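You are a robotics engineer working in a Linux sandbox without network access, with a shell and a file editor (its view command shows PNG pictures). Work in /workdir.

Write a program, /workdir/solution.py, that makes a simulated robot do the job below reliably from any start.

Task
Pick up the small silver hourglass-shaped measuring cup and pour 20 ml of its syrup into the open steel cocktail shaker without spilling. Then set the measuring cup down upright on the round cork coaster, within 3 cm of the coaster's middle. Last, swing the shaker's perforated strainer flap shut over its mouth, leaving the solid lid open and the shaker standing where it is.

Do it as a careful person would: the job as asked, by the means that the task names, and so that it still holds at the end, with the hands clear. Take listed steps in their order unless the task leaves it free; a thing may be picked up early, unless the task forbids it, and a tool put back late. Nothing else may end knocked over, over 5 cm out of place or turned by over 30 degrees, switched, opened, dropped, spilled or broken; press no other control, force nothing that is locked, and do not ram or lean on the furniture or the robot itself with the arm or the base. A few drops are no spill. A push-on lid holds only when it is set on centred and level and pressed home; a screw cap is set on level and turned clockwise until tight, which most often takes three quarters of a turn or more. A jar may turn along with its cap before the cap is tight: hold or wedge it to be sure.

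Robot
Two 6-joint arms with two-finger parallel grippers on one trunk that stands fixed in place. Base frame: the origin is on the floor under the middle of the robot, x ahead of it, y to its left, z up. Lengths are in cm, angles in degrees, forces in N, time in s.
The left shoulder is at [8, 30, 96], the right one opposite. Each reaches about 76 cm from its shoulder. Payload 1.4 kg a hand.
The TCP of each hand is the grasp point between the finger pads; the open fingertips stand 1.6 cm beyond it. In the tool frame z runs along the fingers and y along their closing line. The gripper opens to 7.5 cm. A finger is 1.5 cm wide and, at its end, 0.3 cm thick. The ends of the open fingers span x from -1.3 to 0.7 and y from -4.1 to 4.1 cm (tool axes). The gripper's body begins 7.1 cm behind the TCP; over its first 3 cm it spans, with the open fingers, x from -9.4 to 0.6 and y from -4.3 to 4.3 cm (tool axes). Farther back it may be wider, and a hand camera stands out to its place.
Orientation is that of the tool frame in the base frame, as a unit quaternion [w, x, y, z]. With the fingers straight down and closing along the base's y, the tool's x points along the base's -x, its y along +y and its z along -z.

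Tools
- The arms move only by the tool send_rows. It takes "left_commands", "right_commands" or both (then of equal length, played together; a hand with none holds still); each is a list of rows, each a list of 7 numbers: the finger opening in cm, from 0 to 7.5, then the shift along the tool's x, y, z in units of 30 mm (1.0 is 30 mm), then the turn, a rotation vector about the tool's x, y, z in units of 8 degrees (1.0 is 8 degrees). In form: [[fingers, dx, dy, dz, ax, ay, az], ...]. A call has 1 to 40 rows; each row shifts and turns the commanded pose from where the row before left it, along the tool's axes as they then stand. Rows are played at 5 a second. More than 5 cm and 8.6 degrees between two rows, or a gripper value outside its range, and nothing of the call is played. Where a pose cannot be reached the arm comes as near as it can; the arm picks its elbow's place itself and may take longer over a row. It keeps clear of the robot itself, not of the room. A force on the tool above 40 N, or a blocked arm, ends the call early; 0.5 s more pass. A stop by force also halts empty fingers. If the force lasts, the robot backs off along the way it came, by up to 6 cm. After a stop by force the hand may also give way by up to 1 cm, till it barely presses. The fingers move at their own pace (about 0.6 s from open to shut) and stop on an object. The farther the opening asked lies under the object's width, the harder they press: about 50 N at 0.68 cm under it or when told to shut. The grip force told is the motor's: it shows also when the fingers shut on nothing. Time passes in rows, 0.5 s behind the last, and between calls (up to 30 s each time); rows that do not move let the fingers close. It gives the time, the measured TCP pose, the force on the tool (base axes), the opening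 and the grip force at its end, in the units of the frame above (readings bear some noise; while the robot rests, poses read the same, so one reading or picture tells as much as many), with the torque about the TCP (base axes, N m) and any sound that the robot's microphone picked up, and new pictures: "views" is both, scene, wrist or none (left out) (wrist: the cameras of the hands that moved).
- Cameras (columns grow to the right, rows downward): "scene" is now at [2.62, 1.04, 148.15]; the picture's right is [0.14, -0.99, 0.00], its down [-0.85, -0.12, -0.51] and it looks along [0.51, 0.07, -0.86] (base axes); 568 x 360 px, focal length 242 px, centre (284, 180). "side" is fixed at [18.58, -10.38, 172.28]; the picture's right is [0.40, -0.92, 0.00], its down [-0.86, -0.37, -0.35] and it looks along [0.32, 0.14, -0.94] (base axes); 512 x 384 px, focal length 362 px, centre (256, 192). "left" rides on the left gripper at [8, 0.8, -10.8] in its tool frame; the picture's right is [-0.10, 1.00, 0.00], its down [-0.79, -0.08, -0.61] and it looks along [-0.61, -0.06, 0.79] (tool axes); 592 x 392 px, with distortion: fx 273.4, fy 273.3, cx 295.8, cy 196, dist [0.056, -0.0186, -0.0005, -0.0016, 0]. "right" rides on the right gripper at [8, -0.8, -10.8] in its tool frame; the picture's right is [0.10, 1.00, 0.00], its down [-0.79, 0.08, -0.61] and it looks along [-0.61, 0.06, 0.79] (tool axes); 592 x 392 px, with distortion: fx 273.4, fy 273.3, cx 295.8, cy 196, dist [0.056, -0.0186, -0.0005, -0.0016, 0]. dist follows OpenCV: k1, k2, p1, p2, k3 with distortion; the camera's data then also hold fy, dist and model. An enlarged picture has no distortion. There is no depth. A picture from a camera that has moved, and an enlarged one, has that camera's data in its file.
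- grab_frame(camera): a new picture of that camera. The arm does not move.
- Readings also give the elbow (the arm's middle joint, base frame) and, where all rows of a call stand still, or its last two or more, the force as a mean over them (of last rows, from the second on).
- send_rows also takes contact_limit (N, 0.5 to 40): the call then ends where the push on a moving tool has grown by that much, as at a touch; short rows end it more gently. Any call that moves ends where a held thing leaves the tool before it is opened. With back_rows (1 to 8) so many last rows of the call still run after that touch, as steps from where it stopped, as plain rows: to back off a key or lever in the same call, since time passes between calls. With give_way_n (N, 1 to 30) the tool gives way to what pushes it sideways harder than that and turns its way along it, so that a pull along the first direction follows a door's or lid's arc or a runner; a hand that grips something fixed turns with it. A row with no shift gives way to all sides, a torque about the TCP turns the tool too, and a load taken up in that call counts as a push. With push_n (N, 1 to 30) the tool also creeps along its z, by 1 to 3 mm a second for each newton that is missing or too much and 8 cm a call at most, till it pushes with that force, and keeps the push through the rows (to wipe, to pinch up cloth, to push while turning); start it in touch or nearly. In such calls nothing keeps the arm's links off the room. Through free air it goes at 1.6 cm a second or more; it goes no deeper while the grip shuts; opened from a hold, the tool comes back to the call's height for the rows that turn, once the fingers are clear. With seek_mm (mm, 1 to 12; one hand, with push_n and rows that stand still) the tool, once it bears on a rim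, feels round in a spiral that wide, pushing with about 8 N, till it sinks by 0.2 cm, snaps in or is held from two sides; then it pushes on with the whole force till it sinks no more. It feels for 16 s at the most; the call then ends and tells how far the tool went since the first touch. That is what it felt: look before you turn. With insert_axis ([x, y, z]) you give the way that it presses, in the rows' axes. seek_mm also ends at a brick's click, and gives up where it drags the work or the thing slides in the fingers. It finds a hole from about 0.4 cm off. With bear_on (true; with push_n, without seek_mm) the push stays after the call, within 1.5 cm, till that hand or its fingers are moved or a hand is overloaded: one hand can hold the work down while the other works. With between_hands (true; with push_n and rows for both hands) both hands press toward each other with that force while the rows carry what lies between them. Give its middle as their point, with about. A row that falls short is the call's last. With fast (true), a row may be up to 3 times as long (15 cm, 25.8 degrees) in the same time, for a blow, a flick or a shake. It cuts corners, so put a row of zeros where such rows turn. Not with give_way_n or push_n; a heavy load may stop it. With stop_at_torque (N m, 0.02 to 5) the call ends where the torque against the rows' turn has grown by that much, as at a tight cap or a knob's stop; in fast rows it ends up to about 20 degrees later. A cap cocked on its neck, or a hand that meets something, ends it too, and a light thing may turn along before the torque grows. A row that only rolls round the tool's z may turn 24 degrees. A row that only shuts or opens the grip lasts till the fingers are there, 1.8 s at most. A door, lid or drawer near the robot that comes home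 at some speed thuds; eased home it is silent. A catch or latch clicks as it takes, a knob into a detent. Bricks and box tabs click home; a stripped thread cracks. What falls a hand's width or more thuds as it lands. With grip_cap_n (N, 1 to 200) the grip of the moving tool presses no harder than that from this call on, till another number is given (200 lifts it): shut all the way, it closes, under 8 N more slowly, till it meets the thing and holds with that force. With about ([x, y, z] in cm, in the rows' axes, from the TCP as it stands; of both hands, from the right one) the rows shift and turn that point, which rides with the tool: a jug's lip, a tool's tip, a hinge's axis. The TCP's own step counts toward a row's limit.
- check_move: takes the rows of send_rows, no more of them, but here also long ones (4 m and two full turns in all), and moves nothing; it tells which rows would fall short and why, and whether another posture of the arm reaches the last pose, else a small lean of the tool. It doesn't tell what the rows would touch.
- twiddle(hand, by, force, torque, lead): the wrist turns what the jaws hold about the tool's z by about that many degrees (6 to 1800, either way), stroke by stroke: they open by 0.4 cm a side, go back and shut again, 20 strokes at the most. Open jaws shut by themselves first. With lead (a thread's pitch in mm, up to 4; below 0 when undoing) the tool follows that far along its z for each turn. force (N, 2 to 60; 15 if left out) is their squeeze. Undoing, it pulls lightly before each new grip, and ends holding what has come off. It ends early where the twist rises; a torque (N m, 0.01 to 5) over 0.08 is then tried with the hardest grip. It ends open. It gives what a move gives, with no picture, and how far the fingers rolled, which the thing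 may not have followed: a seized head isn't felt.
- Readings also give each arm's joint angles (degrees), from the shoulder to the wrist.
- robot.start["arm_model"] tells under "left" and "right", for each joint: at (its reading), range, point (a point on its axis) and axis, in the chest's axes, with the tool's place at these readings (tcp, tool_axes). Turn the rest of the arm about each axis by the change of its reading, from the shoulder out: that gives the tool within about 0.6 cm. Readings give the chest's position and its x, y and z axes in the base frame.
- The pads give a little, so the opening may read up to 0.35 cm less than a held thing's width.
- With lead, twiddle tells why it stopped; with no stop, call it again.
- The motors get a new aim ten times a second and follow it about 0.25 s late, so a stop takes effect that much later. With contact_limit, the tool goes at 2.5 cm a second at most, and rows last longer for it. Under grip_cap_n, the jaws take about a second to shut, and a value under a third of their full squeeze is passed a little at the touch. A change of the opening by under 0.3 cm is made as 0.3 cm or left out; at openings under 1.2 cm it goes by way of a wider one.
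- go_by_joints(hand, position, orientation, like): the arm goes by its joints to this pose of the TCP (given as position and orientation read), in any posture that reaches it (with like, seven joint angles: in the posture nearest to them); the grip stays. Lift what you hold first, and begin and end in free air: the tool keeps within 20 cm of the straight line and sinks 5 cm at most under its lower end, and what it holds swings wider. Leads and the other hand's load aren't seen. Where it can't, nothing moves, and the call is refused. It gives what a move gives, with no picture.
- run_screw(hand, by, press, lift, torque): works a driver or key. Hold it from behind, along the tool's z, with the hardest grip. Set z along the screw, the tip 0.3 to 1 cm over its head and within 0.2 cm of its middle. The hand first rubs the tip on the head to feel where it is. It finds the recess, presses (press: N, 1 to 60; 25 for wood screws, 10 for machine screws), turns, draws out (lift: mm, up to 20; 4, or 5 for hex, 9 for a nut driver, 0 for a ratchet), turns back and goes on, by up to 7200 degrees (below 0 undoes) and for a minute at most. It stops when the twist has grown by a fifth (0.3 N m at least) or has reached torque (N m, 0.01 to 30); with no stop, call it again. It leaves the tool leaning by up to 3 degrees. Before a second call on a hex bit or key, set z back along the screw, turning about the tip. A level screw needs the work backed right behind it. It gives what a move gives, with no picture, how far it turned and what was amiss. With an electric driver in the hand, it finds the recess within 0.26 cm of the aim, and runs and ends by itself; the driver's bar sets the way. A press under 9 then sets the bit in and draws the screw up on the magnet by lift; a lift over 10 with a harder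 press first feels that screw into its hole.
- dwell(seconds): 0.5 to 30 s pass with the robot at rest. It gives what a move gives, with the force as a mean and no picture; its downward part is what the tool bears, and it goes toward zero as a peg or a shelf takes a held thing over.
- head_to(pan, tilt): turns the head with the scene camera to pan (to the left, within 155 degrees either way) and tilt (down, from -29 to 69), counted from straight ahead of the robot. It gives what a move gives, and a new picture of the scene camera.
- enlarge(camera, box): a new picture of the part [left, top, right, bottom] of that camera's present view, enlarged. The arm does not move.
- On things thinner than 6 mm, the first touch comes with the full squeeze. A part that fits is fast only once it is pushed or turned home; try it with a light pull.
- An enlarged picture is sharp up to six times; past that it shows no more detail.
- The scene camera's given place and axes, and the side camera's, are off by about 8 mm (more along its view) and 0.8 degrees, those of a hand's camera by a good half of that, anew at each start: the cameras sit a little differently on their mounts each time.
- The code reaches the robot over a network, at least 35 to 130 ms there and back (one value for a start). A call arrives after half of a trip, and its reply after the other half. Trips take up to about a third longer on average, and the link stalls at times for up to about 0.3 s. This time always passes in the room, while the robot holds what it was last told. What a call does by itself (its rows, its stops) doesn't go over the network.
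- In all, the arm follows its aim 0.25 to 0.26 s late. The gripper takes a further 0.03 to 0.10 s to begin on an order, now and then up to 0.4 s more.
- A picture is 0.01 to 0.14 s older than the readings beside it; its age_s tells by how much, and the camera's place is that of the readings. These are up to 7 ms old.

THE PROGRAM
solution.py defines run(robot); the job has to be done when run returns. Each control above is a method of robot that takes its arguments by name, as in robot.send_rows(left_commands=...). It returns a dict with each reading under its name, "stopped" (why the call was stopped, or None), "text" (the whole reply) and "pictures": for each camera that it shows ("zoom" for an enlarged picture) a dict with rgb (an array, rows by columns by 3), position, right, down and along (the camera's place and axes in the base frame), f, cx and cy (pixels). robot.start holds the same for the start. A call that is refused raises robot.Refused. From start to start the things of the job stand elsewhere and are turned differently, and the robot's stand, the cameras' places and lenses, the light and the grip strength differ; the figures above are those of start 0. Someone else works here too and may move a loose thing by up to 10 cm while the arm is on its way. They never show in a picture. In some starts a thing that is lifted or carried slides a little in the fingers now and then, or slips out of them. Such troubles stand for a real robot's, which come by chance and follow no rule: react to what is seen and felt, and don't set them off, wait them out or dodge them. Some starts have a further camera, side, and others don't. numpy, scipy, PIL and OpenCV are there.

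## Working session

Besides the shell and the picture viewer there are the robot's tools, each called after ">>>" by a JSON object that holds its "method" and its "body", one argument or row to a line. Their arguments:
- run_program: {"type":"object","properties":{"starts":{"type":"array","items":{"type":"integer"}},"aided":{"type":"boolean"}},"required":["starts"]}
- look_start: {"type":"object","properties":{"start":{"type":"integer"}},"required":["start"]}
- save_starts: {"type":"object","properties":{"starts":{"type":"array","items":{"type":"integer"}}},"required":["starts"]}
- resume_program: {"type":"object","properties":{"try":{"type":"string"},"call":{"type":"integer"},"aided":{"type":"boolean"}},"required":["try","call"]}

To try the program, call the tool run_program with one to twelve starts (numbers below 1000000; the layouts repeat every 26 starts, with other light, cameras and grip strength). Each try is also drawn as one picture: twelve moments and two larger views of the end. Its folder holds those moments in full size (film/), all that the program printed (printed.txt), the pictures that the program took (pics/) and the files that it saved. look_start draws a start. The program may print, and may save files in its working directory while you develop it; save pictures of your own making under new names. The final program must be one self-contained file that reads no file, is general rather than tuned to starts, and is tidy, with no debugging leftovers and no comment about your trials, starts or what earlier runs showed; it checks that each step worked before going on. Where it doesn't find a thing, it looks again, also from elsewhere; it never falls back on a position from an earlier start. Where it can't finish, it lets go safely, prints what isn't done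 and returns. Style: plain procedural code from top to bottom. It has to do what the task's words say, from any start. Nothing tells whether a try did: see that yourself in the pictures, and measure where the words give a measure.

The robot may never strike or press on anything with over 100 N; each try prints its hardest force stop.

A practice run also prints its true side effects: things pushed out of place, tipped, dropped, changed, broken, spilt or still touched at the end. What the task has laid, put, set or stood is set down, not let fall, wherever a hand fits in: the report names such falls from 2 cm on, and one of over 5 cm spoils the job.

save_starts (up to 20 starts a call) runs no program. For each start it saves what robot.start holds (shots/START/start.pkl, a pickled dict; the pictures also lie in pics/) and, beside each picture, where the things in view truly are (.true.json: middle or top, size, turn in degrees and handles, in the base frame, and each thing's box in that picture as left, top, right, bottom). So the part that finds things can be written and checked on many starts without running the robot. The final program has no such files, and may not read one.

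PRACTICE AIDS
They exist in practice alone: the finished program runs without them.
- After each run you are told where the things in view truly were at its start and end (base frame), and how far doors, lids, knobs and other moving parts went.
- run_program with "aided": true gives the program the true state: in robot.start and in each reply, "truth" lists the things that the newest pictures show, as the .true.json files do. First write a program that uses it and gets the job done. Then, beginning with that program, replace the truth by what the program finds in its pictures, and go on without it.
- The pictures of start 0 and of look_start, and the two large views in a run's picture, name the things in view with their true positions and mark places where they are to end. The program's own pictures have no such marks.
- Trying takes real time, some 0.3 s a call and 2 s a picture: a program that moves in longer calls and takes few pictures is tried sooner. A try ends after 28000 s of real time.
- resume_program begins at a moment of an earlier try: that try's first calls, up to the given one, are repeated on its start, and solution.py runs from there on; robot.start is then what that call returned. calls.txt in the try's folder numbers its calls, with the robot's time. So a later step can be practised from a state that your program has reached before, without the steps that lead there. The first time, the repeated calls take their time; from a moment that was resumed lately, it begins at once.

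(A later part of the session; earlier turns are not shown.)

```bash
cd /workdir && cat parts/70_job.py
```

```text
# ---------------------------------------------------------------- the steps of the job


def travel(robot, arm, scene, goal, least=-0.1):
    """Go to a pose by a clear way. If the arm is stopped, its way back is the last stretch that it came."""
    rating, route, path = plan_route(arm, scene, goal)
    LOG("route", rating, len(route), goal)
    if rating < least:
        raise Trouble(f"the {arm['hand']} hand has no clear way")
    arm["lead"], arm["way_back"] = ORIGIN, []
    try:
        move(robot, arm, route, step=3.0 if arm["cup"] is None else 2.0)
    except Trouble:
        reached = np.argmin([np.linalg.norm(pose[0] - arm["pose"][0]) for pose in path])
        arm["way_back"] = path[:reached][::-1][:4]
        raise
    if arm["adrift"]:
        regain_aim(robot, arm)


def park(robot, arm, scene):
    goal = parked(arm["hand"])
    if np.linalg.norm(arm["pose"][0] - goal[0]) > 3:
        travel(robot, arm, scene, goal, -0.25)


def find_things(robot, arms, scene):
    """Find the things with the head's camera and, where that fails, from the parked hands. The glass may be lacking."""
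    found = look_over(robot, scene, THINGS)
    missing = {name for name in THINGS if name not in (scene if name == "glass" else found)}
    for take in [partial(head_picture, robot, scene)] + [partial(hand_picture, robot, arm) for arm in arms.values()]:
        if missing:
            afresh = {key: value for key, value in scene.items() if key not in missing}
            missing -= set(survey(take, afresh, [name for name in THINGS if name in missing]))
            scene.update(afresh)
    if missing - {"glass"}:
        raise Trouble(f"can't find the {' or the '.join(missing)}")


def undisturbed(robot, arm, scene, names):
    """Check that nobody has moved the things. Gives the names of those that the head's camera sees."""
    found = look_over(robot, dict(scene), names, arm)
    for name, distance in found.items():
        if distance > MOVED:
            raise Trouble(f"the {name} has been moved")
    return found


def confirm(robot, arm, scene, name):
    """On arriving before a thing: see that all stands as planned, and take its exact place from the hand."""
    seen_from_above = name in undisturbed(robot, arm, scene, standing(scene))
    if not (sight(robot, arm, scene, name, 4.0) or seen_from_above and sight(robot, arm, scene, name, 7.0)):
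        raise Trouble(f"the hand's camera doesn't find the {name}")


def watch_shaker(robot, arm, scene):
    """Close to the shaker: see that it is still there, with whichever camera has it in view."""
    seen_from_above = undisturbed(robot, arm, scene, ["shaker"])
    if not (sight(robot, arm, scene, "shaker", 2.0) or seen_from_above) and should_show(arm, scene, "shaker"):
        raise Trouble("the shaker has gone from before the hand")


def pick_up(robot, arm, scene, way, yaw):
    def at_cup(*offset):
        return beside(scene["cup"], wanted_grip(way), yaw, *offset)

    set_fingers(robot, arm, 7.5)
    travel(robot, arm, scene, at_cup(*STAND_OFF[-1]))
    confirm(robot, arm, scene, "cup")
    for k in 1, 0:
        arm["way_back"] = [at_cup(*offset) for offset in STAND_OFF[k:]]
        go_to(robot, arm, at_cup(*STAND_OFF[k]), within=0.35, angle=1.5)
        if not sight(robot, arm, scene, "cup", 1.5):
            raise Trouble("the cup has gone from before the fingers")
    go_to(robot, arm, at_cup(), 0.8, within=0.2, angle=1.2)
    set_fingers(robot, arm, 0.0, 8, grip_cap_n=GRIP_FORCE)
    if abs(arm["width"] - way[2]) > 0.65:
        set_fingers(robot, arm, 7.5)
        raise Trouble("the fingers haven't closed on the cup as they should")
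    lifted, cup = at_cup(0, LIFTS[0]), scene.pop("cup")
    arm.update(cup=compose(inverse(arm["pose"]), cup), way=way, held_width=arm["width"], lean=cup[1][:, 2] @ turn(yaw * UP),
               most_lean=7, way_back=[])
    go_to(robot, arm, lifted, 0.8, within=0.4, angle=1.5)
    check_grip(robot, arm)


def upright(arm, place, yaw):
    """The pose of a cup that stands at a place, in the terms of this hand's readings."""
    return place, leaning_to(turn(yaw * UP) @ arm["lean"])


def standing_grip(arm):
    """The grip on the cup. If it has swung in the fingers, it may lean a little to keep the hand's camera up."""
    grip = grip_of(arm["cup"])
    short = np.clip(arm["way"][1] - 3 - (angle_between(grip[1][:, 2], UP) - 90), 0, arm["most_lean"])
    return compose((np.zeros(3), turn(short * LEFT)), grip)


def holding_over(arm, place, yaw, lift):
    return beside(upright(arm, place, yaw), standing_grip(arm), yaw, 0, lift)


def centre_over_coaster(robot, arm, scene, yaw):
    """Bring the held cup over the coaster's middle as the hand sees it. Gives the place below it: the bare top if no cork shows."""
    for _ in range(3):
        last = scene["coaster"][0]
        pic = masked(hand_picture(robot, arm, round_about("coaster", last, 4)), arm["pose"], in_the_way(arm))
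        place, match = fit_cork(pic, last)
        LOG("cork", place - last, match, pic, coaster_outline, (place, np.eye(3)))
        if match < 0.6:
            return last - COASTER_HEIGHT * UP
        if np.linalg.norm(place - last) > 4.5:
            scene["coaster"] = shifted(scene["coaster"], (place - last) * [1, 1, 0])
            raise Trouble("the coaster has been moved")
        shift_scene(scene, place - last)
        go_to(robot, arm, holding_over(arm, place, yaw, HOVER), within=0.4)
        if np.linalg.norm(place - last) < 1.5:
            break
    return place


def set_down(robot, arm, scene, place, yaw):
    """Lower the cup, which is held over a place, till it stands; let go and draw back."""
    go_to(robot, arm, holding_over(arm, place, yaw, HOVER), within=0.4)
    if np.linalg.norm(place - scene["coaster"][0]) < COASTER_RADIUS:
        place = centre_over_coaster(robot, arm, scene, yaw)
    press_down(robot, arm, holding_over(arm, place, yaw, 0)[0][2])
    scene["cup"], grip = upright(arm, compose(arm["pose"], arm["cup"])[0], yaw), standing_grip(arm)
    arm.update(cup=None, way_back=[beside(scene["cup"], grip, yaw, *offset) for offset in STAND_OFF])
    set_fingers(robot, arm, 7.5)
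    back_out(robot, arm)
    park(robot, arm, scene)


def back_out(robot, arm):
    way_back, arm["way_back"] = arm["way_back"], []
    if way_back:
        move(robot, arm, way_back, 1.2, 4.0)


def shift_cup(robot, arms, scene, goal):
    """Move the standing cup to another place. Held by its rim, it goes low over the top, so that it can't fall far."""
    plans = {hand: plan_carry(hand, scene, scene["cup"][0], goal) for hand in SIDE}
    hand = min(plans, key=lambda hand: plans[hand][0])
    (cost, stops), arm, offset = plans[hand], arms[hand], scene["offset"]
    LOG("carry", hand, cost, len(stops), max(stop[1] for stop in stops), stops[0][2], stops[-1][2])
    if cost > 40:
        raise Trouble("there is no clear way for the cup")
    pick_up(robot, arm, scene, RIM, stops[0][2])
    for k, (place, lift, yaw) in enumerate(stops[1:], 2):
        place = place + scene["offset"] - offset
        go_to(robot, arm, holding_over(arm, place, yaw, lift), 1.0, within=0.6, angle=2.0)
        check_grip(robot, arm)
        if grip_of(arm["cup"])[0][2] > RIM[0][2] + 1.5 and k < len(stops):
            raise Trouble("the cup slides in the fingers")
        if k % 3 == (len(stops) - 2) % 3:
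            undisturbed(robot, arm, scene, standing(scene))
    set_down(robot, arm, scene, place, yaw)
    find_things(robot, arms, scene)


def cup_content(robot, scene, most):
    """The syrup in the standing cup, in ml and no more than given, as the head's camera sees it; None if it doesn't show."""
    volumes, cup = [], scene["cup"]
    for _ in range(3):
        pic = head_picture(robot, scene, round_about("cup", cup[0]))
        cup, quality = locate(pic, cup_outline, cup, 0.5, 0.5, [0.5, 0.5, 0.01])
        level, strength = syrup_level(pic, cup, np.interp(most, VOLUMES, LEVELS))
        LOG("level", level, strength, quality, pic, cup_outline, cup)
        if quality > 0.4 and strength > 0.2:
            volumes.append(np.interp(level, LEVELS, VOLUMES))
    return np.median(volumes) if volumes else None


def tipped(arm, scene, plan, tilt):
    return pouring(scene["shaker"], grip_of(arm["cup"]), *plan[:3], tilt, np.interp(tilt, POUR_TILTS, plan[3]))


def pour(robot, arm, scene, tilt):
    """Tip the cup over the shaker's mouth up to a tilt against the shaker's axis, as the first and fullest views give it."""
    plan = plan_pour(arm["hand"], scene, grip_of(arm["cup"]))[1]
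    target = placed(scene["shaker"], shaker_outline(np.array([0, 0, 50.0]))[0][::6])
    travel(robot, arm, scene, plan_view(arm, scene, target, [0], tipped(arm, scene, plan, 0)))
    check_grip(robot, arm)
    confirm(robot, arm, scene, "shaker")
    rating, plan = plan_pour(arm["hand"], scene, grip_of(arm["cup"]))
    LOG("pour", rating, np.hstack(plan))
    if rating < -0.15:
        raise Trouble("the shaker is out of reach")
    travel(robot, arm, scene, tipped(arm, scene, plan, 0))
    check_grip(robot, arm)
    if grip_of(arm["cup"])[0][0] < WAIST[0][0] - 1.6:
        raise Trouble("the cup slides toward the fingertips")
    now, uprights = 0, [scene["shaker"][1][:, 2]]
    for stop, angle in (POUR_TILTS[1], 4.0), (40, 1.5), (tilt - 8, 1.5), (tilt - 1.5, 1.2):
        arm["way_back"] = [tipped(arm, scene, plan, t) for t in np.linspace(now, 0, 6)]
        move(robot, arm, [tipped(arm, scene, plan, t) for t in np.linspace(now, stop, 5)[1:]], 0.8, angle)
        now = stop
        check_grip(robot, arm)
        LOG("stream", stream_merit(grip_of(arm["cup"]), plan[1], now))
        if stream_merit(grip_of(arm["cup"]), plan[1], now) < -0.1:
            raise Trouble("the cup has slid so that the syrup would run onto a finger")
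        watch_shaker(robot, arm, scene)
        uprights.append(scene["shaker"][1][:, 2])
        scene["shaker"] = stood_along(scene["shaker"], np.mean(uprights[:3], 0))
        go_to(robot, arm, tipped(arm, scene, plan, now), within=0.5, angle=1.5)
        LOG("tilt", now, angle_between(compose(arm["pose"], arm["cup"])[1][:, 2], scene["shaker"][1][:, 2]))
    go_to(robot, arm, tipped(arm, scene, plan, tilt), within=0.6, angle=0.7)
    play(robot, arm, [arm["aim"]] * 20)
    check_grip(robot, arm)
    LOG("tilt", tilt, angle_between(compose(arm["pose"], arm["cup"])[1][:, 2], scene["shaker"][1][:, 2]))
    arm["way_back"] = [tipped(arm, scene, plan, t) for t in np.linspace(tilt, 0, 8)[1:]]


def read_opening(robot, scene):
    """Measure the strainer's angle with the head's camera."""
    pic = head_picture(robot, scene, ball(scene["shaker"][0] + 2 * UP, 10))
    shaker, _ = locate(pic, outline_of(scene, "shaker"), scene["shaker"], 1.0, 1.0, [1, 1, 2])
    angle, score = strainer_angle(pic, shaker)
    LOG("opening", angle, score, pic, lambda eye: shaker_outline(eye, angle), shaker)
    if score < 0.15:
        raise Trouble("the strainer doesn't show")
    scene["opening"] = angle


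def push_strainer(robot, arms, scene):
    """One stroke of the shut fingers that swings the strainer toward the mouth."""
    plans = {hand: plan_push(hand, scene) for hand in SIDE}
    hand = min(plans, key=lambda hand: plans[hand][0])
    arm = arms[hand]
    set_fingers(robot, arm, 0.0, 6)
    target = placed(scene["shaker"], shaker_outline(np.array([0, 0, 50.0]), scene["opening"])[0][::6])
    travel(robot, arm, scene, plan_view(arm, scene, target, [0, 10, 20], plans[hand][1][0]))
    confirm(robot, arm, scene, "shaker")
    cost, poses, end = plan_push(hand, scene)
    LOG("push", hand, cost, end, *DBG)
    if cost > 25:
        raise Trouble("the strainer is out of reach")
    poses = [plan_clearing(hand, scene, poses[0]), *poses, plan_clearing(hand, dict(scene, opening=end), poses[-1])]
    stroke = [compose(inverse(scene["shaker"]), pose) for pose in poses]
    travel(robot, arm, scene, poses[0])
    trim(robot, arm, poses[0], 0.4)
    watch_shaker(robot, arm, scene)
    poses = [compose(scene["shaker"], pose) for pose in stroke]
    for k, opening in enumerate([scene["opening"], *np.linspace(scene["opening"], end, len(poses) - 4)], 1):
        arm["way_back"] = poses[:k][::-1]
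        go_to(robot, arm, poses[k], 0.8, within=0.35, angle=2.0)
        scene["opening"] = opening
    if end == 0:
        press_down(robot, arm, poses[-3][0][2], 1.2)
    arm["way_back"] = []
    move(robot, arm, poses[-2:], step=0.8)
    park(robot, arm, scene)


def stand_at_edge(robot, arm, scene):
    """Leave the cup, which is held by its waist, near the worktop's edge; it leans no more than it must for that."""
    def rating():
        return stand_ratings(arm["hand"], scene, place, standing_grip(arm))[YAWS == yaw]

    for most_lean in 7, 11, 15:
        arm["most_lean"] = most_lean
        options = [(cost + cost_of(plan_route(arm, scene, holding_over(arm, *spot, 7))[0]), *spot)
                   for cost, *spot in edge_spots(arm["hand"], scene, standing_grip(arm), scene["coaster"][0])[:8]]
        if any(option[0] < 10 for option in options):
            break
    place, yaw = best_spot(options)
    planned = rating()
    travel(robot, arm, scene, holding_over(arm, place, yaw, 7))
    check_grip(robot, arm)
    if rating() < min(planned, 0) - 0.1:
        raise Trouble("the cup has swung in the fingers")
    undisturbed(robot, arm, scene, standing(scene))
    set_down(robot, arm, scene, place, yaw)


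def stand_nearby(robot, arm, scene):
    """Leave the cup, which is held by its rim, as near as may be, at a place from which it can be taken again."""
    def cost(place):
        carrying = between(holding_over(arm, here, yaw, lift), holding_over(arm, place, yaw, LIFTS[0]), 2.0, 9.0)
        taking = [beside((place, np.eye(3)), wanted_grip(RIM), yaw, *offset) for offset in ((0, 0), *STAND_OFF)]
        rating = min(merit(arm["hand"], poses, scene, hand_points(7.5, cup), (1.2, 5.0), ("cup", "top")).min()
                     for poses, cup in ((carrying, arm["cup"]), (taking, None)))
        return 3 * cost_of(rating) + 0.25 * np.linalg.norm(place - here) + 2 * (not in_the_open(scene, place))

    yaw, foot = azimuth_of(arm["pose"][1][:, 2]), compose(arm["pose"], arm["cup"])[0]
    here = np.r_[foot[:2], scene["top"][0][2]]
    lift = max(LIFTS[0], foot[2] - here[2])
    spots = here + grid(span(12, 2), span(12, 2), [0.0])
    on_top = (np.abs(placed(inverse(scene["top"]), spots)[:, :2]) < np.subtract(TOP_HALF, 4)).all(1)
    place = min([*spots[on_top & off_coaster(scene, spots)], scene["coaster"][0]], key=cost)
    LOG("nearby", here, place, cost(place))
    if np.linalg.norm(place - here) > 1:
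        go_to(robot, arm, holding_over(arm, here, yaw, lift), 0.8, within=0.6)
        move(robot, arm, [holding_over(arm, place, yaw, lift)], 1.0)
    set_down(robot, arm, scene, place, yaw)


def take_by_waist(robot, arms, scene):
    """Pick the cup up with a hand that can pour from it, after moving it near the worktop's edge if need be."""
    grip = wanted_grip(WAIST)
    hand = max(SIDE, key=lambda hand: min(plan_pour(hand, scene, grip)[0], 0.45) + 0.01 * SIDE[hand])
    if plan_stand(hand, scene, scene["cup"][0], grip)[0] < 0.2:
        shift_cup(robot, arms, scene, best_spot(edge_spots(hand, scene, grip, scene["cup"][0]))[0])
    rating, yaw = plan_stand(hand, scene, scene["cup"][0], grip)
    LOG("waist", hand, rating, yaw)
    if rating < -0.1:
        raise Trouble("the cup's waist is out of reach")
    pick_up(robot, arms[hand], scene, WAIST, yaw)
    return arms[hand]


def pour_dose(robot, arms, scene, job):
    """Pour till the cup has lost the dose. Each further pour tips it farther, by what is still missing."""
    for _ in range(4):
        content = cup_content(robot, scene, job["full"] - DOSE + 7 if "aim" in job else VOLUMES[-1])
        LOG("content", content, job)
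        if content is None:
            if "aim" in job:
                return
            shift_cup(robot, arms, scene, best_spot(edge_spots("left", scene, wanted_grip(WAIST), scene["cup"][0]))[0])
            continue
        if "full" not in job and content < DOSE - 2:
            raise Trouble("the cup holds too little syrup")
        keep = max(job.get("full", content) - DOSE, 0)
        if content < keep + 0.9:
            job["poured"] = job["full"] - content
            print(f"Poured {job['poured']:.1f} ml of {job['full']:.1f} ml.")
            return
        arm = take_by_waist(robot, arms, scene)
        job.setdefault("full", content)
        aim = job["aim"] - 0.8 * (content - keep) if "aim" in job else keep
        pour(robot, arm, scene, np.interp(aim, KEPT, KEPT_TILTS))
        job["aim"] = aim
        back_out(robot, arm)
        stand_at_edge(robot, arm, scene)
        find_things(robot, arms, scene)
    raise Trouble("the dose isn't reached")


def off_centre(scene):
    return np.linalg.norm((scene["cup"][0] - scene["coaster"][0])[:2])


def leave_cup(robot, arms, scene, job):
    for _ in range(3):
        if off_centre(scene) > job.get("leeway", 2.0):
            shift_cup(robot, arms, scene, scene["coaster"][0])
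    if off_centre(scene) > job.setdefault("leeway", 2.6):
        raise Trouble("the cup stands off the coaster's middle")


def shut_strainer(robot, arms, scene, job):
    read_opening(robot, scene)
    for _ in range(3):
        if scene["opening"] > 3:
            push_strainer(robot, arms, scene)
            read_opening(robot, scene)
    if scene["opening"] > 3:
        raise Trouble("the strainer still stands open")


def check_cup(robot, arms, scene, job):
    look_over(robot, scene, ["coaster", "cup"])
    if off_centre(scene) > job["leeway"]:
        raise Trouble("the cup no longer stands in the coaster's middle")


def recover(robot, arms, scene):
    """After a trouble: back out of any tight place, stand the cup on the worktop, clear the view and forget the hands' sightings."""
    for hand, arm in arms.items():
        scene["mishaps"].append((hand, arm["pose"]))
        if arm["cup"] is not None and robot.dwell(seconds=1.0)[hand + "_gripper_width"] < LOST_WIDTH:
            arm.update(cup=None, way_back=arm["way_back"] or [shifted(arm["pose"], 6 * UP)])
        back_out(robot, arm)
        if arm["cup"] is not None:
            look_over(robot, scene, standing(scene), arm)
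            (stand_at_edge if arm["way"] == WAIST else stand_nearby)(robot, arm, scene)
        park(robot, arm, scene)
    shift_scene(scene, np.r_[-scene["offset"][:2], TOP_HEIGHT - scene["top"][0][2]])


def get_bearings(robot, arms):
    """Clear the view, find the worktop and the things on it, and set the arms' readings right by them."""
    for hand, arm in arms.items():
        move(robot, arm, [parked(hand)], step=3.0)
    scene = find_top(robot)
    look_over(robot, scene, THINGS)
    for arm in arms.values():
        calibrate(robot, arm, scene)
    return scene


def run(robot):
    """After a trouble the steps go on from the pouring or, once that is done, from the coaster."""
    arms = {hand: new_arm(robot, hand) for hand in SIDE}
    steps = [(pour_dose, "pouring 20 ml"), (leave_cup, "setting the cup on the coaster"), (shut_strainer, "shutting the strainer"),
             (check_cup, "seeing that the cup is still on the coaster")]
    scene, job, step = None, {}, 0
    for attempts_left in range(23, -1, -1):
        try:
            if scene is None:
                scene = get_bearings(robot, arms)
            else:
                recover(robot, arms, scene)
            if attempts_left < 2:
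                break
            find_things(robot, arms, scene)
            for step in range(min(step, 1), len(steps)):
                steps[step][0](robot, arms, scene, job)
            step = len(steps)
            break
        except (Trouble, robot.Refused) as trouble:
            print(f"Trouble: {trouble}")
            LOG("TROUBLE", trouble)
    dose_is_off = abs(job.get("poured", 0) - DOSE) > 2.5
    undone = [text for k, (_, text) in enumerate(steps) if k >= step or k == 0 and dose_is_off]
    print("Not done or not confirmed: " + ", ".join(undone) if undone else "Done.")
```

```bash
cd /workdir && cat parts/00_head.py parts/60_plan.py
```

```text
"""Pour 20 ml from the measuring cup into the shaker, set the cup on the coaster, shut the strainer flap.

Lengths are in cm and angles in degrees. Poses are pairs (position, axes).
"""
from functools import partial

import cv2
import numpy as np
from scipy.ndimage import grey_erosion, map_coordinates, minimum_filter
from scipy.spatial.transform import Rotation

FORWARD, LEFT, UP = np.eye(3)
ORIGIN = np.zeros(3), np.eye(3)
SIDE = {"left": 1, "right": -1}
OTHER = {"left": "right", "right": "left"}
DOSE = 20.0

# The measuring cup: outer radius over height.
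CUP_Z = [0.0, 3.35, 3.55, 8.8]
CUP_R = [1.86, 0.885, 0.885, 2.17]
CUP_HEIGHT = CUP_Z[-1]
# Two ways to hold it: the TCP in the cup's frame, the fingers' pitch and their opening on it. By the rim it can be taken
# anywhere. Round the waist it is held more safely, but the hand's camera then has to hang past the worktop's edge.
RIM = (0.4, 0.0, 4.1), 37.0, 4.05
WAIST = (1.3, 0.0, 2.3), 20.0, 3.45
GRIP_FORCE = 45
LOST_WIDTH = 1.2
# The hand's way from a standing cup, as (back, up); the yaws that it may have there; the heights at which it may carry.
STAND_OFF = (0, 2.5), (4.5, 3.0), (9.0, 5.0)
YAWS = np.arange(-120, 121, 10)
LIFTS = np.arange(2.2, 28, 5)
HOVER = 1.8
CARRY_STEPS = np.array(list(np.ndindex(3, 3, 3, 3))) - 1
CARRY_EFFORT = 0.15 * np.linalg.norm(CARRY_STEPS * [1, 1, 1, 0.5], axis=1)
# The syrup in ml at levels in the cup, and how much of it the cup keeps at tilts.
LEVELS = [3.7, 4.5, 5.0, 5.5, 6.0, 6.5, 7.0, 7.5, 8.0, 8.5]
VOLUMES = [0.0, 2.3, 4.2, 6.6, 9.5, 12.9, 16.8, 21.4, 26.6, 32.5]
KEPT = [0.0, 1.8, 5.7, 10.3, 17.2]
KEPT_TILTS = [84, 76, 69, 60, 45]
POUR_TILTS = np.array([0.0, 18, 30, 42, 54, 66, 78])

# The shaker. Azimuths count from the strainer's hinge.
SHAKER_RADIUS = 3.4
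SHAKER_HEIGHT = 15.8
HINGE_RADIUS = 4.2
HANDLE_AZIMUTH = 50.0
LID_AZIMUTH = 100.0
FLAP_OPEN = 102.0
# A flap's radius, its disc's and its tab's offset from the hinge, the tab's half width and where it begins.
STRAINER_SHAPE = 3.14, -0.24, 0.18, 0.8, 8.0
LID_SHAPE = 3.45, 0.17, 0.45, 1.03, 7.6
# The handle's blocks: outer radius, half width, lower and upper end.
HANDLE_BLOCKS = (6.55, 2.0, -SHAKER_HEIGHT, -6.05), (6.05, 1.65, -6.05, -1.1)
# Where a fingertip may push the strainer: the distance from the hinge, the offset along it, and a cost for the risk of missing.
PUSH_SPOTS = np.array([(4.2, 0, 0), (5.8, 0, 0.02), (4.4, -1.6, 0.03), (4.4, 1.6, 0.03), (7.2, 0, 0.08),
                       (8.3, 0, 0.15), (8.6, -0.35, 0.3), (8.6, 0.35, 0.3)])

COASTER_RADIUS = 5.0
COASTER_HEIGHT = 0.6
TOP_HALF = (27.0, 23.0)
TOP_HEIGHT = 72.0
# For each thing: its origin's height over the top, the height and radius of a ball round it, and the least quality of a fit.
THINGS = {"shaker": (SHAKER_HEIGHT, -3.0, 14.5, 0.4), "coaster": (COASTER_HEIGHT, 0.0, 7.5, 0.55),
          "cup": (0.0, 4.4, 7.0, 0.5), "glass": (0.0, 3.0, 6.5, 0.53)}
CLOSE_QUALITY = {"shaker": 0.27, "cup": 0.42}
LOOK_ALIKE = {"cup": "glass", "glass": "cup"}
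MOVED = 2.0

# The arms.
UPPER_ARM = 26.4
FOREARM = 25.23
LINK = 7.38
FOREARM_SLANT = 13.7
WRIST_TO_TCP = np.array([4.34, 0.0, 16.7])
ARM_RADIUS = 4.5
# The errors of the joints' readings go together so that they turn the tool but hardly shift it. These are the left arm's,
# for each degree by which its parked tool is turned about x, y and z.
ERROR_PATTERN = np.array([(-0.46, -0.25, 0.24, -0.49, -0.9, -0.19), (0.03, 0.5, -0.81, 1.24, -0.35, 0.14),
                          (-0.15, -0.36, 0.44, -0.67, -0.27, -1.19)])
FINGER_EDGES = [
    (0.84, -3.97, 0.78, 0.82, -4.37, -1.37), (0.85, -4.44, -1.67, 0.86, -6.0, -5.42),
    (0.93, -5.88, -6.37, 0.91, -4.28, -6.35), (0.75, -3.66, 0.27, 0.84, -3.99, -5.72),
    (-1.99, -3.87, 0.23, -5.23, -3.93, -4.24), (0.56, -6.01, -6.41, -1.24, -6.02, -6.4),
    (0.11, -2.99, -7.17, 0.1, -0.29, -7.15), (0.85, 3.95, 0.78, 0.81, 4.38, -1.37),
    (0.83, 4.47, -1.65, 0.8, 6.04, -5.4), (0.81, 0.78, -6.51, 0.81, 4.07, -6.49),
    (0.77, 3.64, 0.27, 0.84, 3.99, -5.72), (-2.19, 3.83, 0.12, -4.31, 3.91, -2.86)]


class Trouble(Exception):
    """A step has not worked."""


# ---------------------------------------------------------------- planning


def wanted_grip(way):
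    """The tool's pose in the cup's frame."""
    return np.array(way[0]), tool_axes(0, way[1])


def grip_of(cup):
    """The tool's pose in the cup's frame, from the cup's pose in the tool frame."""
    grip = inverse(cup)
    return compose((np.zeros(3), turn(-azimuth_of(grip[1][:, 2]) * UP)), grip)


def beside(foot, grip, yaw, back=0.0, up=0.0):
    """The tool's pose at a standing cup, drawn back and raised. To ease the wrist, it pitches down as it draws back."""
    return compose(foot, compose((np.zeros(3), turn(yaw * UP)), (grip[0] + [-back, 0, up], turn(back * LEFT) @ grip[1])))


def stand_ratings(hand, scene, place, grip):
    """The merit of taking or leaving the cup at a place, for each of the YAWS."""
    poses = [beside((place, np.eye(3)), grip, yaw, *offset) for yaw in YAWS for offset in ((0, 0), *STAND_OFF, (0, 7))]
    rating = merit(hand, poses, scene, hand_points(7.5), (1.2, 5.0), ("cup", "top")).reshape(len(YAWS), -1).min(1)
    return 0.9 * rating + 0.1 * np.convolve(np.maximum(rating, -1), np.ones(5) / 5, "same")


def plan_stand(hand, scene, place, grip):
    """The merit and the yaw of the best way to take or leave the cup at a place."""
    rating = stand_ratings(hand, scene, place, grip)
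    return rating.max(), YAWS[rating.argmax()]


def top_spots(scene):
    """Rows and columns of places on the worktop."""
    rows, columns = span(TOP_HALF[0] - 5, 3.5), span(TOP_HALF[1] - 5, 3.5)
    return placed(scene["top"], grid(rows, columns, [0.0])).reshape(len(rows), len(columns), 3)


def off_coaster(scene, spots):
    return np.linalg.norm(spots - scene["coaster"][0], axis=-1) > COASTER_RADIUS + 4


def in_the_open(scene, spots):
    """Which places on the worktop are away from the things and in the head's view."""
    to_head = unit(scene["view"]["position"] - spots)
    sightlines = np.array([spots + height * UP + distance * to_head for height, distance in grid([2, 8], np.arange(0, 30, 2))])
    shown = outside_things(sightlines, scene, ("top", "cup")).min(0) > 1.8
    return shown & (outside_things(spots + 3 * UP, scene, ("top", "cup")) > 5)


def nearest(spots, place):
    return np.unravel_index(np.linalg.norm(spots - place, axis=-1).argmin(), spots.shape[:-1])


def carry_costs(hand, scene, place):
    """The cost of carrying the cup by its rim to or from a place, for each of the top's spots, the LIFTS and the YAWS."""
    spots, grip = top_spots(scene), wanted_grip(RIM)
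    turned = [beside(ORIGIN, grip, yaw, 0, lift) for lift in LIFTS for yaw in YAWS]
    poses = [shifted(pose, spot) for spot in spots.reshape(-1, 3) for pose in turned]
    rating = merit(hand, poses, scene, hand_points(RIM[2], inverse(grip)), (1.5, 6.0), ("cup", "top"))
    toll = cost_of(rating).reshape(*spots.shape[:2], len(LIFTS), len(YAWS)) + 0.4 * np.arange(len(LIFTS))[:, None] ** 0.5
    total = np.full(toll.shape, np.inf)
    total[nearest(spots, place)][0] = 3 * cost_of(stand_ratings(hand, scene, place, grip))
    for _ in range(30):
        total = np.minimum(total, toll + grey_erosion(total, structure=-CARRY_EFFORT.reshape(3, 3, 3, 3), mode="nearest"))
    return total


def plan_carry(hand, scene, start, goal):
    """The cost and the stops, as (place, lift, yaw), of the best way to carry the cup by its rim, low over the top."""
    spots, total = top_spots(scene), carry_costs(hand, scene, goal)
    costs = total[nearest(spots, start)][0] + 3 * cost_of(stand_ratings(hand, scene, start, wanted_grip(RIM)))
    states = [(*nearest(spots, start), 0, costs.argmin())]
    while True:
        nearby = np.clip(states[-1] + CARRY_STEPS, 0, np.array(total.shape) - 1)
        onward = total[tuple(nearby.T)] + CARRY_EFFORT
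        if onward.min() >= total[states[-1]]:
            break
        states.append(tuple(nearby[onward.argmin()]))
    stops = [(spots[state[:2]], LIFTS[state[2]], YAWS[state[3]]) for state in states]
    return costs.min(), [(start, *stops[0][1:]), *stops[1:-1], (goal, *stops[-1][1:])]


def edge_spots(hand, scene, grip, place):
    """Costs, spots and yaws, the best first, for a hand to take or leave the cup by its waist, on its way from or to a place."""
    spots = top_spots(scene)
    carrying, options = {other: carry_costs(other, scene, place)[:, :, 0] for other in SIDE}, []
    for index in map(tuple, np.argwhere(off_coaster(scene, spots) & in_the_open(scene, spots))):
        rating, yaw = plan_stand(hand, scene, spots[index], grip)
        if rating > -0.1:
            onward = [carrying[other][index] + 3 * cost_of(stand_ratings(other, scene, spots[index], wanted_grip(RIM))) for other in SIDE]
            options.append((12 * cost_of(rating) + np.min(onward), spots[index], yaw))
    return sorted(options, key=lambda option: option[0])


def best_spot(options):
    if not options:
        raise Trouble("there is no room for the cup near the worktop's edge")
    LOG("edge", *min(options, key=lambda option: option[0]))
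    return min(options, key=lambda option: option[0])[1:]


def pouring(shaker, grip, yaw, side, short, tilt, height):
    """The tool's pose with the cup tipped toward one side of the hand, over the shaker's mouth or short of its middle.

    The syrup clings to the cup's wall, most of all at first, and so falls a little behind the lip.
    """
    way = yaw + side
    R = turn(tilt * heading(way + 90)) @ turn(yaw * UP)
    ahead, short = np.interp(tilt, [40, 60], [0.7, 0.2]), short + np.interp(tilt, POUR_TILTS[:3], [2.0, 0.5, 0.0])
    lip = height * UP + ahead * heading(way) - short * heading(yaw)
    foot = lip - R @ (CUP_R[-1] * heading(side) + CUP_HEIGHT * UP)
    return compose((shaker[0], leaning_to(shaker[1][:, 2])), compose((foot, R), grip))


def stream_merit(grip, side, tilt=0.0):
    """Below 0 if the syrup would run onto a finger from this tilt on, up to 1 if it falls well clear."""
    lip, down = CUP_R[-1] * heading(side) + CUP_HEIGHT * UP, -UP @ turn(max(tilt, 26) * heading(side + 90))
    x, y, z = placed(inverse(grip), lip + np.arange(0, 10, 0.25)[:, None] * down).T
    thick, back = finger_shape(z)
    return min(outside_both(0.8 * (back - x), np.abs(y) - (WAIST[2] + 0.3 + thick) / 2).min() / 0.65, 1)


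def plan_pour(hand, scene, grip):
    """The merit of the best way to pour, low and to the side, as (yaw, side, short, heights at POUR_TILTS)."""
    facing = azimuth_of(scene["shaker"][0] - shoulder_of(hand))
    options = grid(facing + span(60, 10), [-90, -80, -70, -60, -50, 50, 60, 70, 80, 90], [0, 1.0])
    heights = np.arange(5.0, 18.1, 1.0)
    poses = [pouring(scene["shaker"], grip, *option, tilt, 0) for tilt in POUR_TILTS for option in options]
    poses = [shifted(pose, height * UP) for height in heights for pose in poses]
    rating = merit(hand, poses, scene, hand_points(WAIST[2], inverse(grip)), (1.0, 3.0), ("cup",))
    rating = np.minimum(rating.reshape(len(heights), len(POUR_TILTS), -1), [stream_merit(grip, side) for side in options[:, 1]])
    rating[:, 1:] = np.minimum(rating[:, 1:], np.pad(rating, ((0, 1), (0, 0), (0, 0)), "edge")[1:, :-1])
    cost = cost_of(rating) + 0.02 * heights[:, None, None] * np.sign(POUR_TILTS - 1)[:, None]
    for t in range(len(POUR_TILTS) - 2, -1, -1):
        cost[:, t] += minimum_filter(cost[:, t + 1], (3, 1), mode="nearest")
    total = cost[:, 0] + 0.006 * np.abs(np.abs(options[:, 1]) - 90) + 0.25 * options[:, 2]
    h, k = np.unravel_index(total.argmin(), total.shape)
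    steps = [h]
    for t in range(1, len(POUR_TILTS)):
        steps.append(min(np.clip(steps[-1] + np.array([0, -1, 1]), 0, len(heights) - 1), key=lambda h: cost[h, t, k]))
    return min(rating[h, t, k] for t, h in enumerate(steps)), (*options[k], heights[steps])


def plan_view(arm, scene, target, pitches, near):
    """A pose close to another, or pitched down from it, from which the hand's camera sees the target points well."""
    view = masked(moved_camera(arm["view"], arm["seat"]), ORIGIN, in_the_way(arm))
    rays = ray_of(view, grid([0.22, 0.5, 0.78], [0.17, 0.3, 0.45]) * size_of(view))
    spots = np.vstack([view["position"] + distance * rays for distance in (17, 21, 26, 32)])
    across = heading(azimuth_of(near[1][:, 2]) + 90)
    axes = [turn(yaw * UP) @ turn(pitch * across) @ near[1] for yaw in span(60, 15) for pitch in pitches]
    poses = [(target.mean(0) - R @ spot, R) for R in axes for spot in spots]
    seen = np.array([placed(inverse(pose), target) for pose in poses])
    shown = in_view(view, seen, 25).mean(1)
    away = [np.linalg.norm(p - near[0]) + np.linalg.norm(turn_between(R, near[1])) / 4 for p, R in poses]
    rating = merit(arm["hand"], poses, scene, hand_points(arm["width"], arm["cup"]), (2.0, 6.0))
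    k = (np.minimum(rating, 0.5 + 0.3 * rating) + 2 * np.minimum(rating, 0) + 1.5 * shown - 0.012 * np.array(away)).argmax()
    if rating[k] < 0:
        raise Trouble("the hand finds no place to look from")
    return poses[k]


def plan_clearing(hand, scene, pose):
    """A pose in free air, from which the shut fingers come straight to a pose near the shaker."""
    back = -pose[1][:, 2]
    ways = unit(grid([0, 0.5, 1], [0, 1], [-1, 0, 1])[3:] @ np.array([UP, back, unit(np.cross(UP, back))]))
    poses = [shifted(pose, way * distance) for way in ways for distance in (1.5, 3, 4.5, 6)]
    cost = cost_of(merit(hand, poses, scene, hand_points(0), (0.3, 3.5)))
    return poses[4 * cost.reshape(-1, 4).sum(1).argmin() + 3]


def best_route(arm, scene, routes):
    """The merit, the waypoints and the poses of the best of some ways from where the hand is. Tight ends are excused."""
    start = arm["pose"]
    paths = [sum((between(a, b, 2.0, 9.0) for a, b in zip([start] + route, route)), []) for route in routes]
    rating = merit(arm["hand"], [start] + sum(paths, []), scene, hand_points(arm["width"], arm["cup"]), (1.2, 5.5))
    parts = np.split(rating[1:], np.cumsum([len(path) for path in paths])[:-1])
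    for part in parts:
        steps = np.arange(len(part))
        excuse = np.maximum(np.interp(steps, [2, 7], [-rating[0], 0]), np.interp(steps[::-1], [2, 7], [-part[-1], 0]))
        part[:] = np.maximum(part, np.minimum(part + excuse, 0))
    k = np.argmax([3 * part.min() - 0.1 * (1 - part).sum() - 0.02 * len(part) for part in parts])
    return parts[k].min(), routes[k], paths[k]


def plan_route(arm, scene, goal):
    """The best way to a goal: straight, over the things or past the robot's chest. A poor one is bent till it is better."""
    start, hand, chance = arm["pose"], arm["hand"], np.random.default_rng(len(scene["mishaps"]))

    def aside(pose, height, back):
        return shifted(pose, max(height - pose[0][2], 0) * UP - back * heading(azimuth_of(pose[0] - shoulder_of(hand))))

    def bent(pose):
        twist = chance.normal(0, 8, 3) * (UP if arm["cup"] is not None else 1)
        return pose[0] + chance.normal(0, 3, 3), turn(twist) @ pose[1]

    routes = [[aside(start, height, first), aside(goal, height, second), goal]
              for height, first, second in grid([0, 88, 94, 100, 106], [0, 7, 14], [0, 7, 14])]
    halfway = start[1] @ turn(turn_between(start[1], goal[1]) / 2)
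    for hub in grid([34, 42], SIDE[hand] * np.array([-10, 2, 14, 26]), [96, 103, 110]):
        routes.append([aside(start, start[0][2] + 4, 0), (hub, halfway), aside(goal, goal[0][2] + 4, 0), goal])
    rating, route, path = best_route(arm, scene, routes)
    for _ in range(5):
        if rating < 0:
            routes = [[bent(pose) if chance.random() < 0.6 else pose for pose in route[:-1]] + [goal] for _ in range(50)]
            rating, route, path = best_route(arm, scene, [route] + routes)
    return rating, route, path


def pushing(shaker, R, spots, opening):
    """For shut fingers with axes R: the TCP places at which they touch the strainer from outside, at spots on it."""
    hinge, up, normal, axis = flap_frame(0, opening)
    origin, F = compose(shaker, (hinge, np.stack([up, axis, normal], 1)))
    tip = np.array([0.2, 0, 1.5])
    fingers = (finger_points(0, 0.4)[np.abs(finger_points(0, 0.4)[:, 2]) < 3.4] - tip) @ R.transpose(0, 2, 1) @ F
    u, s, w = np.moveaxis(fingers[:, None] + spots[:, None], -1, 0)
    on_tab = (np.abs(u - 8.2) < 1.3) & (np.abs(s) < 0.9)
    lift = np.where(on_tab, 0.25 - w, np.where(np.hypot(u - HINGE_RADIUS, s) < 3.2, -w, -9)).max(-1)
    return (origin + (spots + lift[..., None] * UP) @ F.T - (R @ tip)[:, None]).reshape(-1, 3), F[:, 2]


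def push_costs(hand, scene, R, opening):
    """For each of the axes at each of the PUSH_SPOTS: the places and costs of touching the strainer, and of standing off it."""
    axes, now = np.repeat(R, len(PUSH_SPOTS), 0), dict(scene, opening=opening)
    touching, normal = pushing(scene["shaker"], R, PUSH_SPOTS * [1, 1, 0], opening)
    hooking = axes[:, :, 2] @ normal
    slant = np.minimum((0.9 - hooking) / 0.7, (opening / 40 - 0.1 - hooking) / 0.5)
    places = touching, touching + 1.7 * unit(normal - np.maximum(hooking, 0)[:, None] * axes[:, :, 2])
    usable, costs = slant > -0.1, []
    for p in places:
        poses, rating = list(zip(p[usable], axes[usable])), np.full(len(p), -3.0)
        if poses:
            rating[usable] = np.minimum(merit(hand, poses, now, body_points(), (0.3, 2.8)),
                                        merit(hand, poses, now, finger_points(0), (0.3, 2.8), ("strainer", "tin")))
        usable = rating > -0.3
        costs.append(cost_of(np.minimum(rating, slant)) + np.tile(PUSH_SPOTS[:, 2], len(R)))
    return places, costs


def plan_push(hand, scene):
    """The cost and the poses of the best stroke toward shutting the strainer; the first and last stand off it.

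    The hand may turn a little from stop to stop. The stroke ends early where starting afresh is easier than going on.
    """
    facing = azimuth_of(scene["shaker"][0] - shoulder_of(hand))
    ranges = facing + span(60, 10), [7, 11, 16, 22, 29, 37, 46, 56, 67], span(75, 25)
    R = np.array([tool_axes(*angles) for angles in grid(*ranges)])
    shape = (*map(len, ranges), len(PUSH_SPOTS))
    stops = [push_costs(hand, scene, R, angle) for angle in np.linspace(scene["opening"], 0, int(scene["opening"] / 11) + 2)]
    touch, off = np.moveaxis(np.reshape([costs for _, costs in stops], (len(stops), 2, *shape)), 1, 0)
    changes = grid([-1, 0, 1], [-1, 0, 1], [-1, 0, 1], [0])
    effort = 0.05 * np.abs(changes).sum(1)
    going_on, ending = [np.full(shape, np.inf)], [touch[-1] + off[-1]]
    for k in range(len(stops) - 2, -1, -1):
        rest = np.minimum(going_on[0], ending[0])
        going_on.insert(0, touch[k] + grey_erosion(rest, structure=-effort.reshape(3, 3, 3, 1), mode="nearest"))
        ending.insert(0, touch[k] + off[k] + 1.0 + (off[k] + going_on[0]).min())
    total = off[0] + going_on[0]
    states = [np.unravel_index(total.argmin(), shape)]
    for k in range(1, len(stops)):
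        nearby = np.clip(states[-1] + changes, 0, np.array(shape) - 1)
        states.append(tuple(nearby[(np.minimum(going_on[k], ending[k])[tuple(nearby.T)] + effort).argmin()]))
        if ending[k][states[-1]] < going_on[k][states[-1]]:
            break
    picks = [np.ravel_multi_index(state, shape) for state in states]
    visits = [(0, 1)] + [(k, 0) for k in range(len(picks))] + [(len(picks) - 1, 1)]
    poses = [(stops[k][0][standing_off][picks[k]], R[picks[k] // len(PUSH_SPOTS)]) for k, standing_off in visits]
    global DBG; DBG=(np.array([-np.log(1e-9+stops[k][1][o][picks[k]]-PUSH_SPOTS[states[k][3],2])/5 for k,o in visits]),[''.join('%x'%x for x in s) for s in states])
    return total.min(), poses, scene["opening"] * (1 - (len(picks) - 1) / (len(stops) - 1))
```

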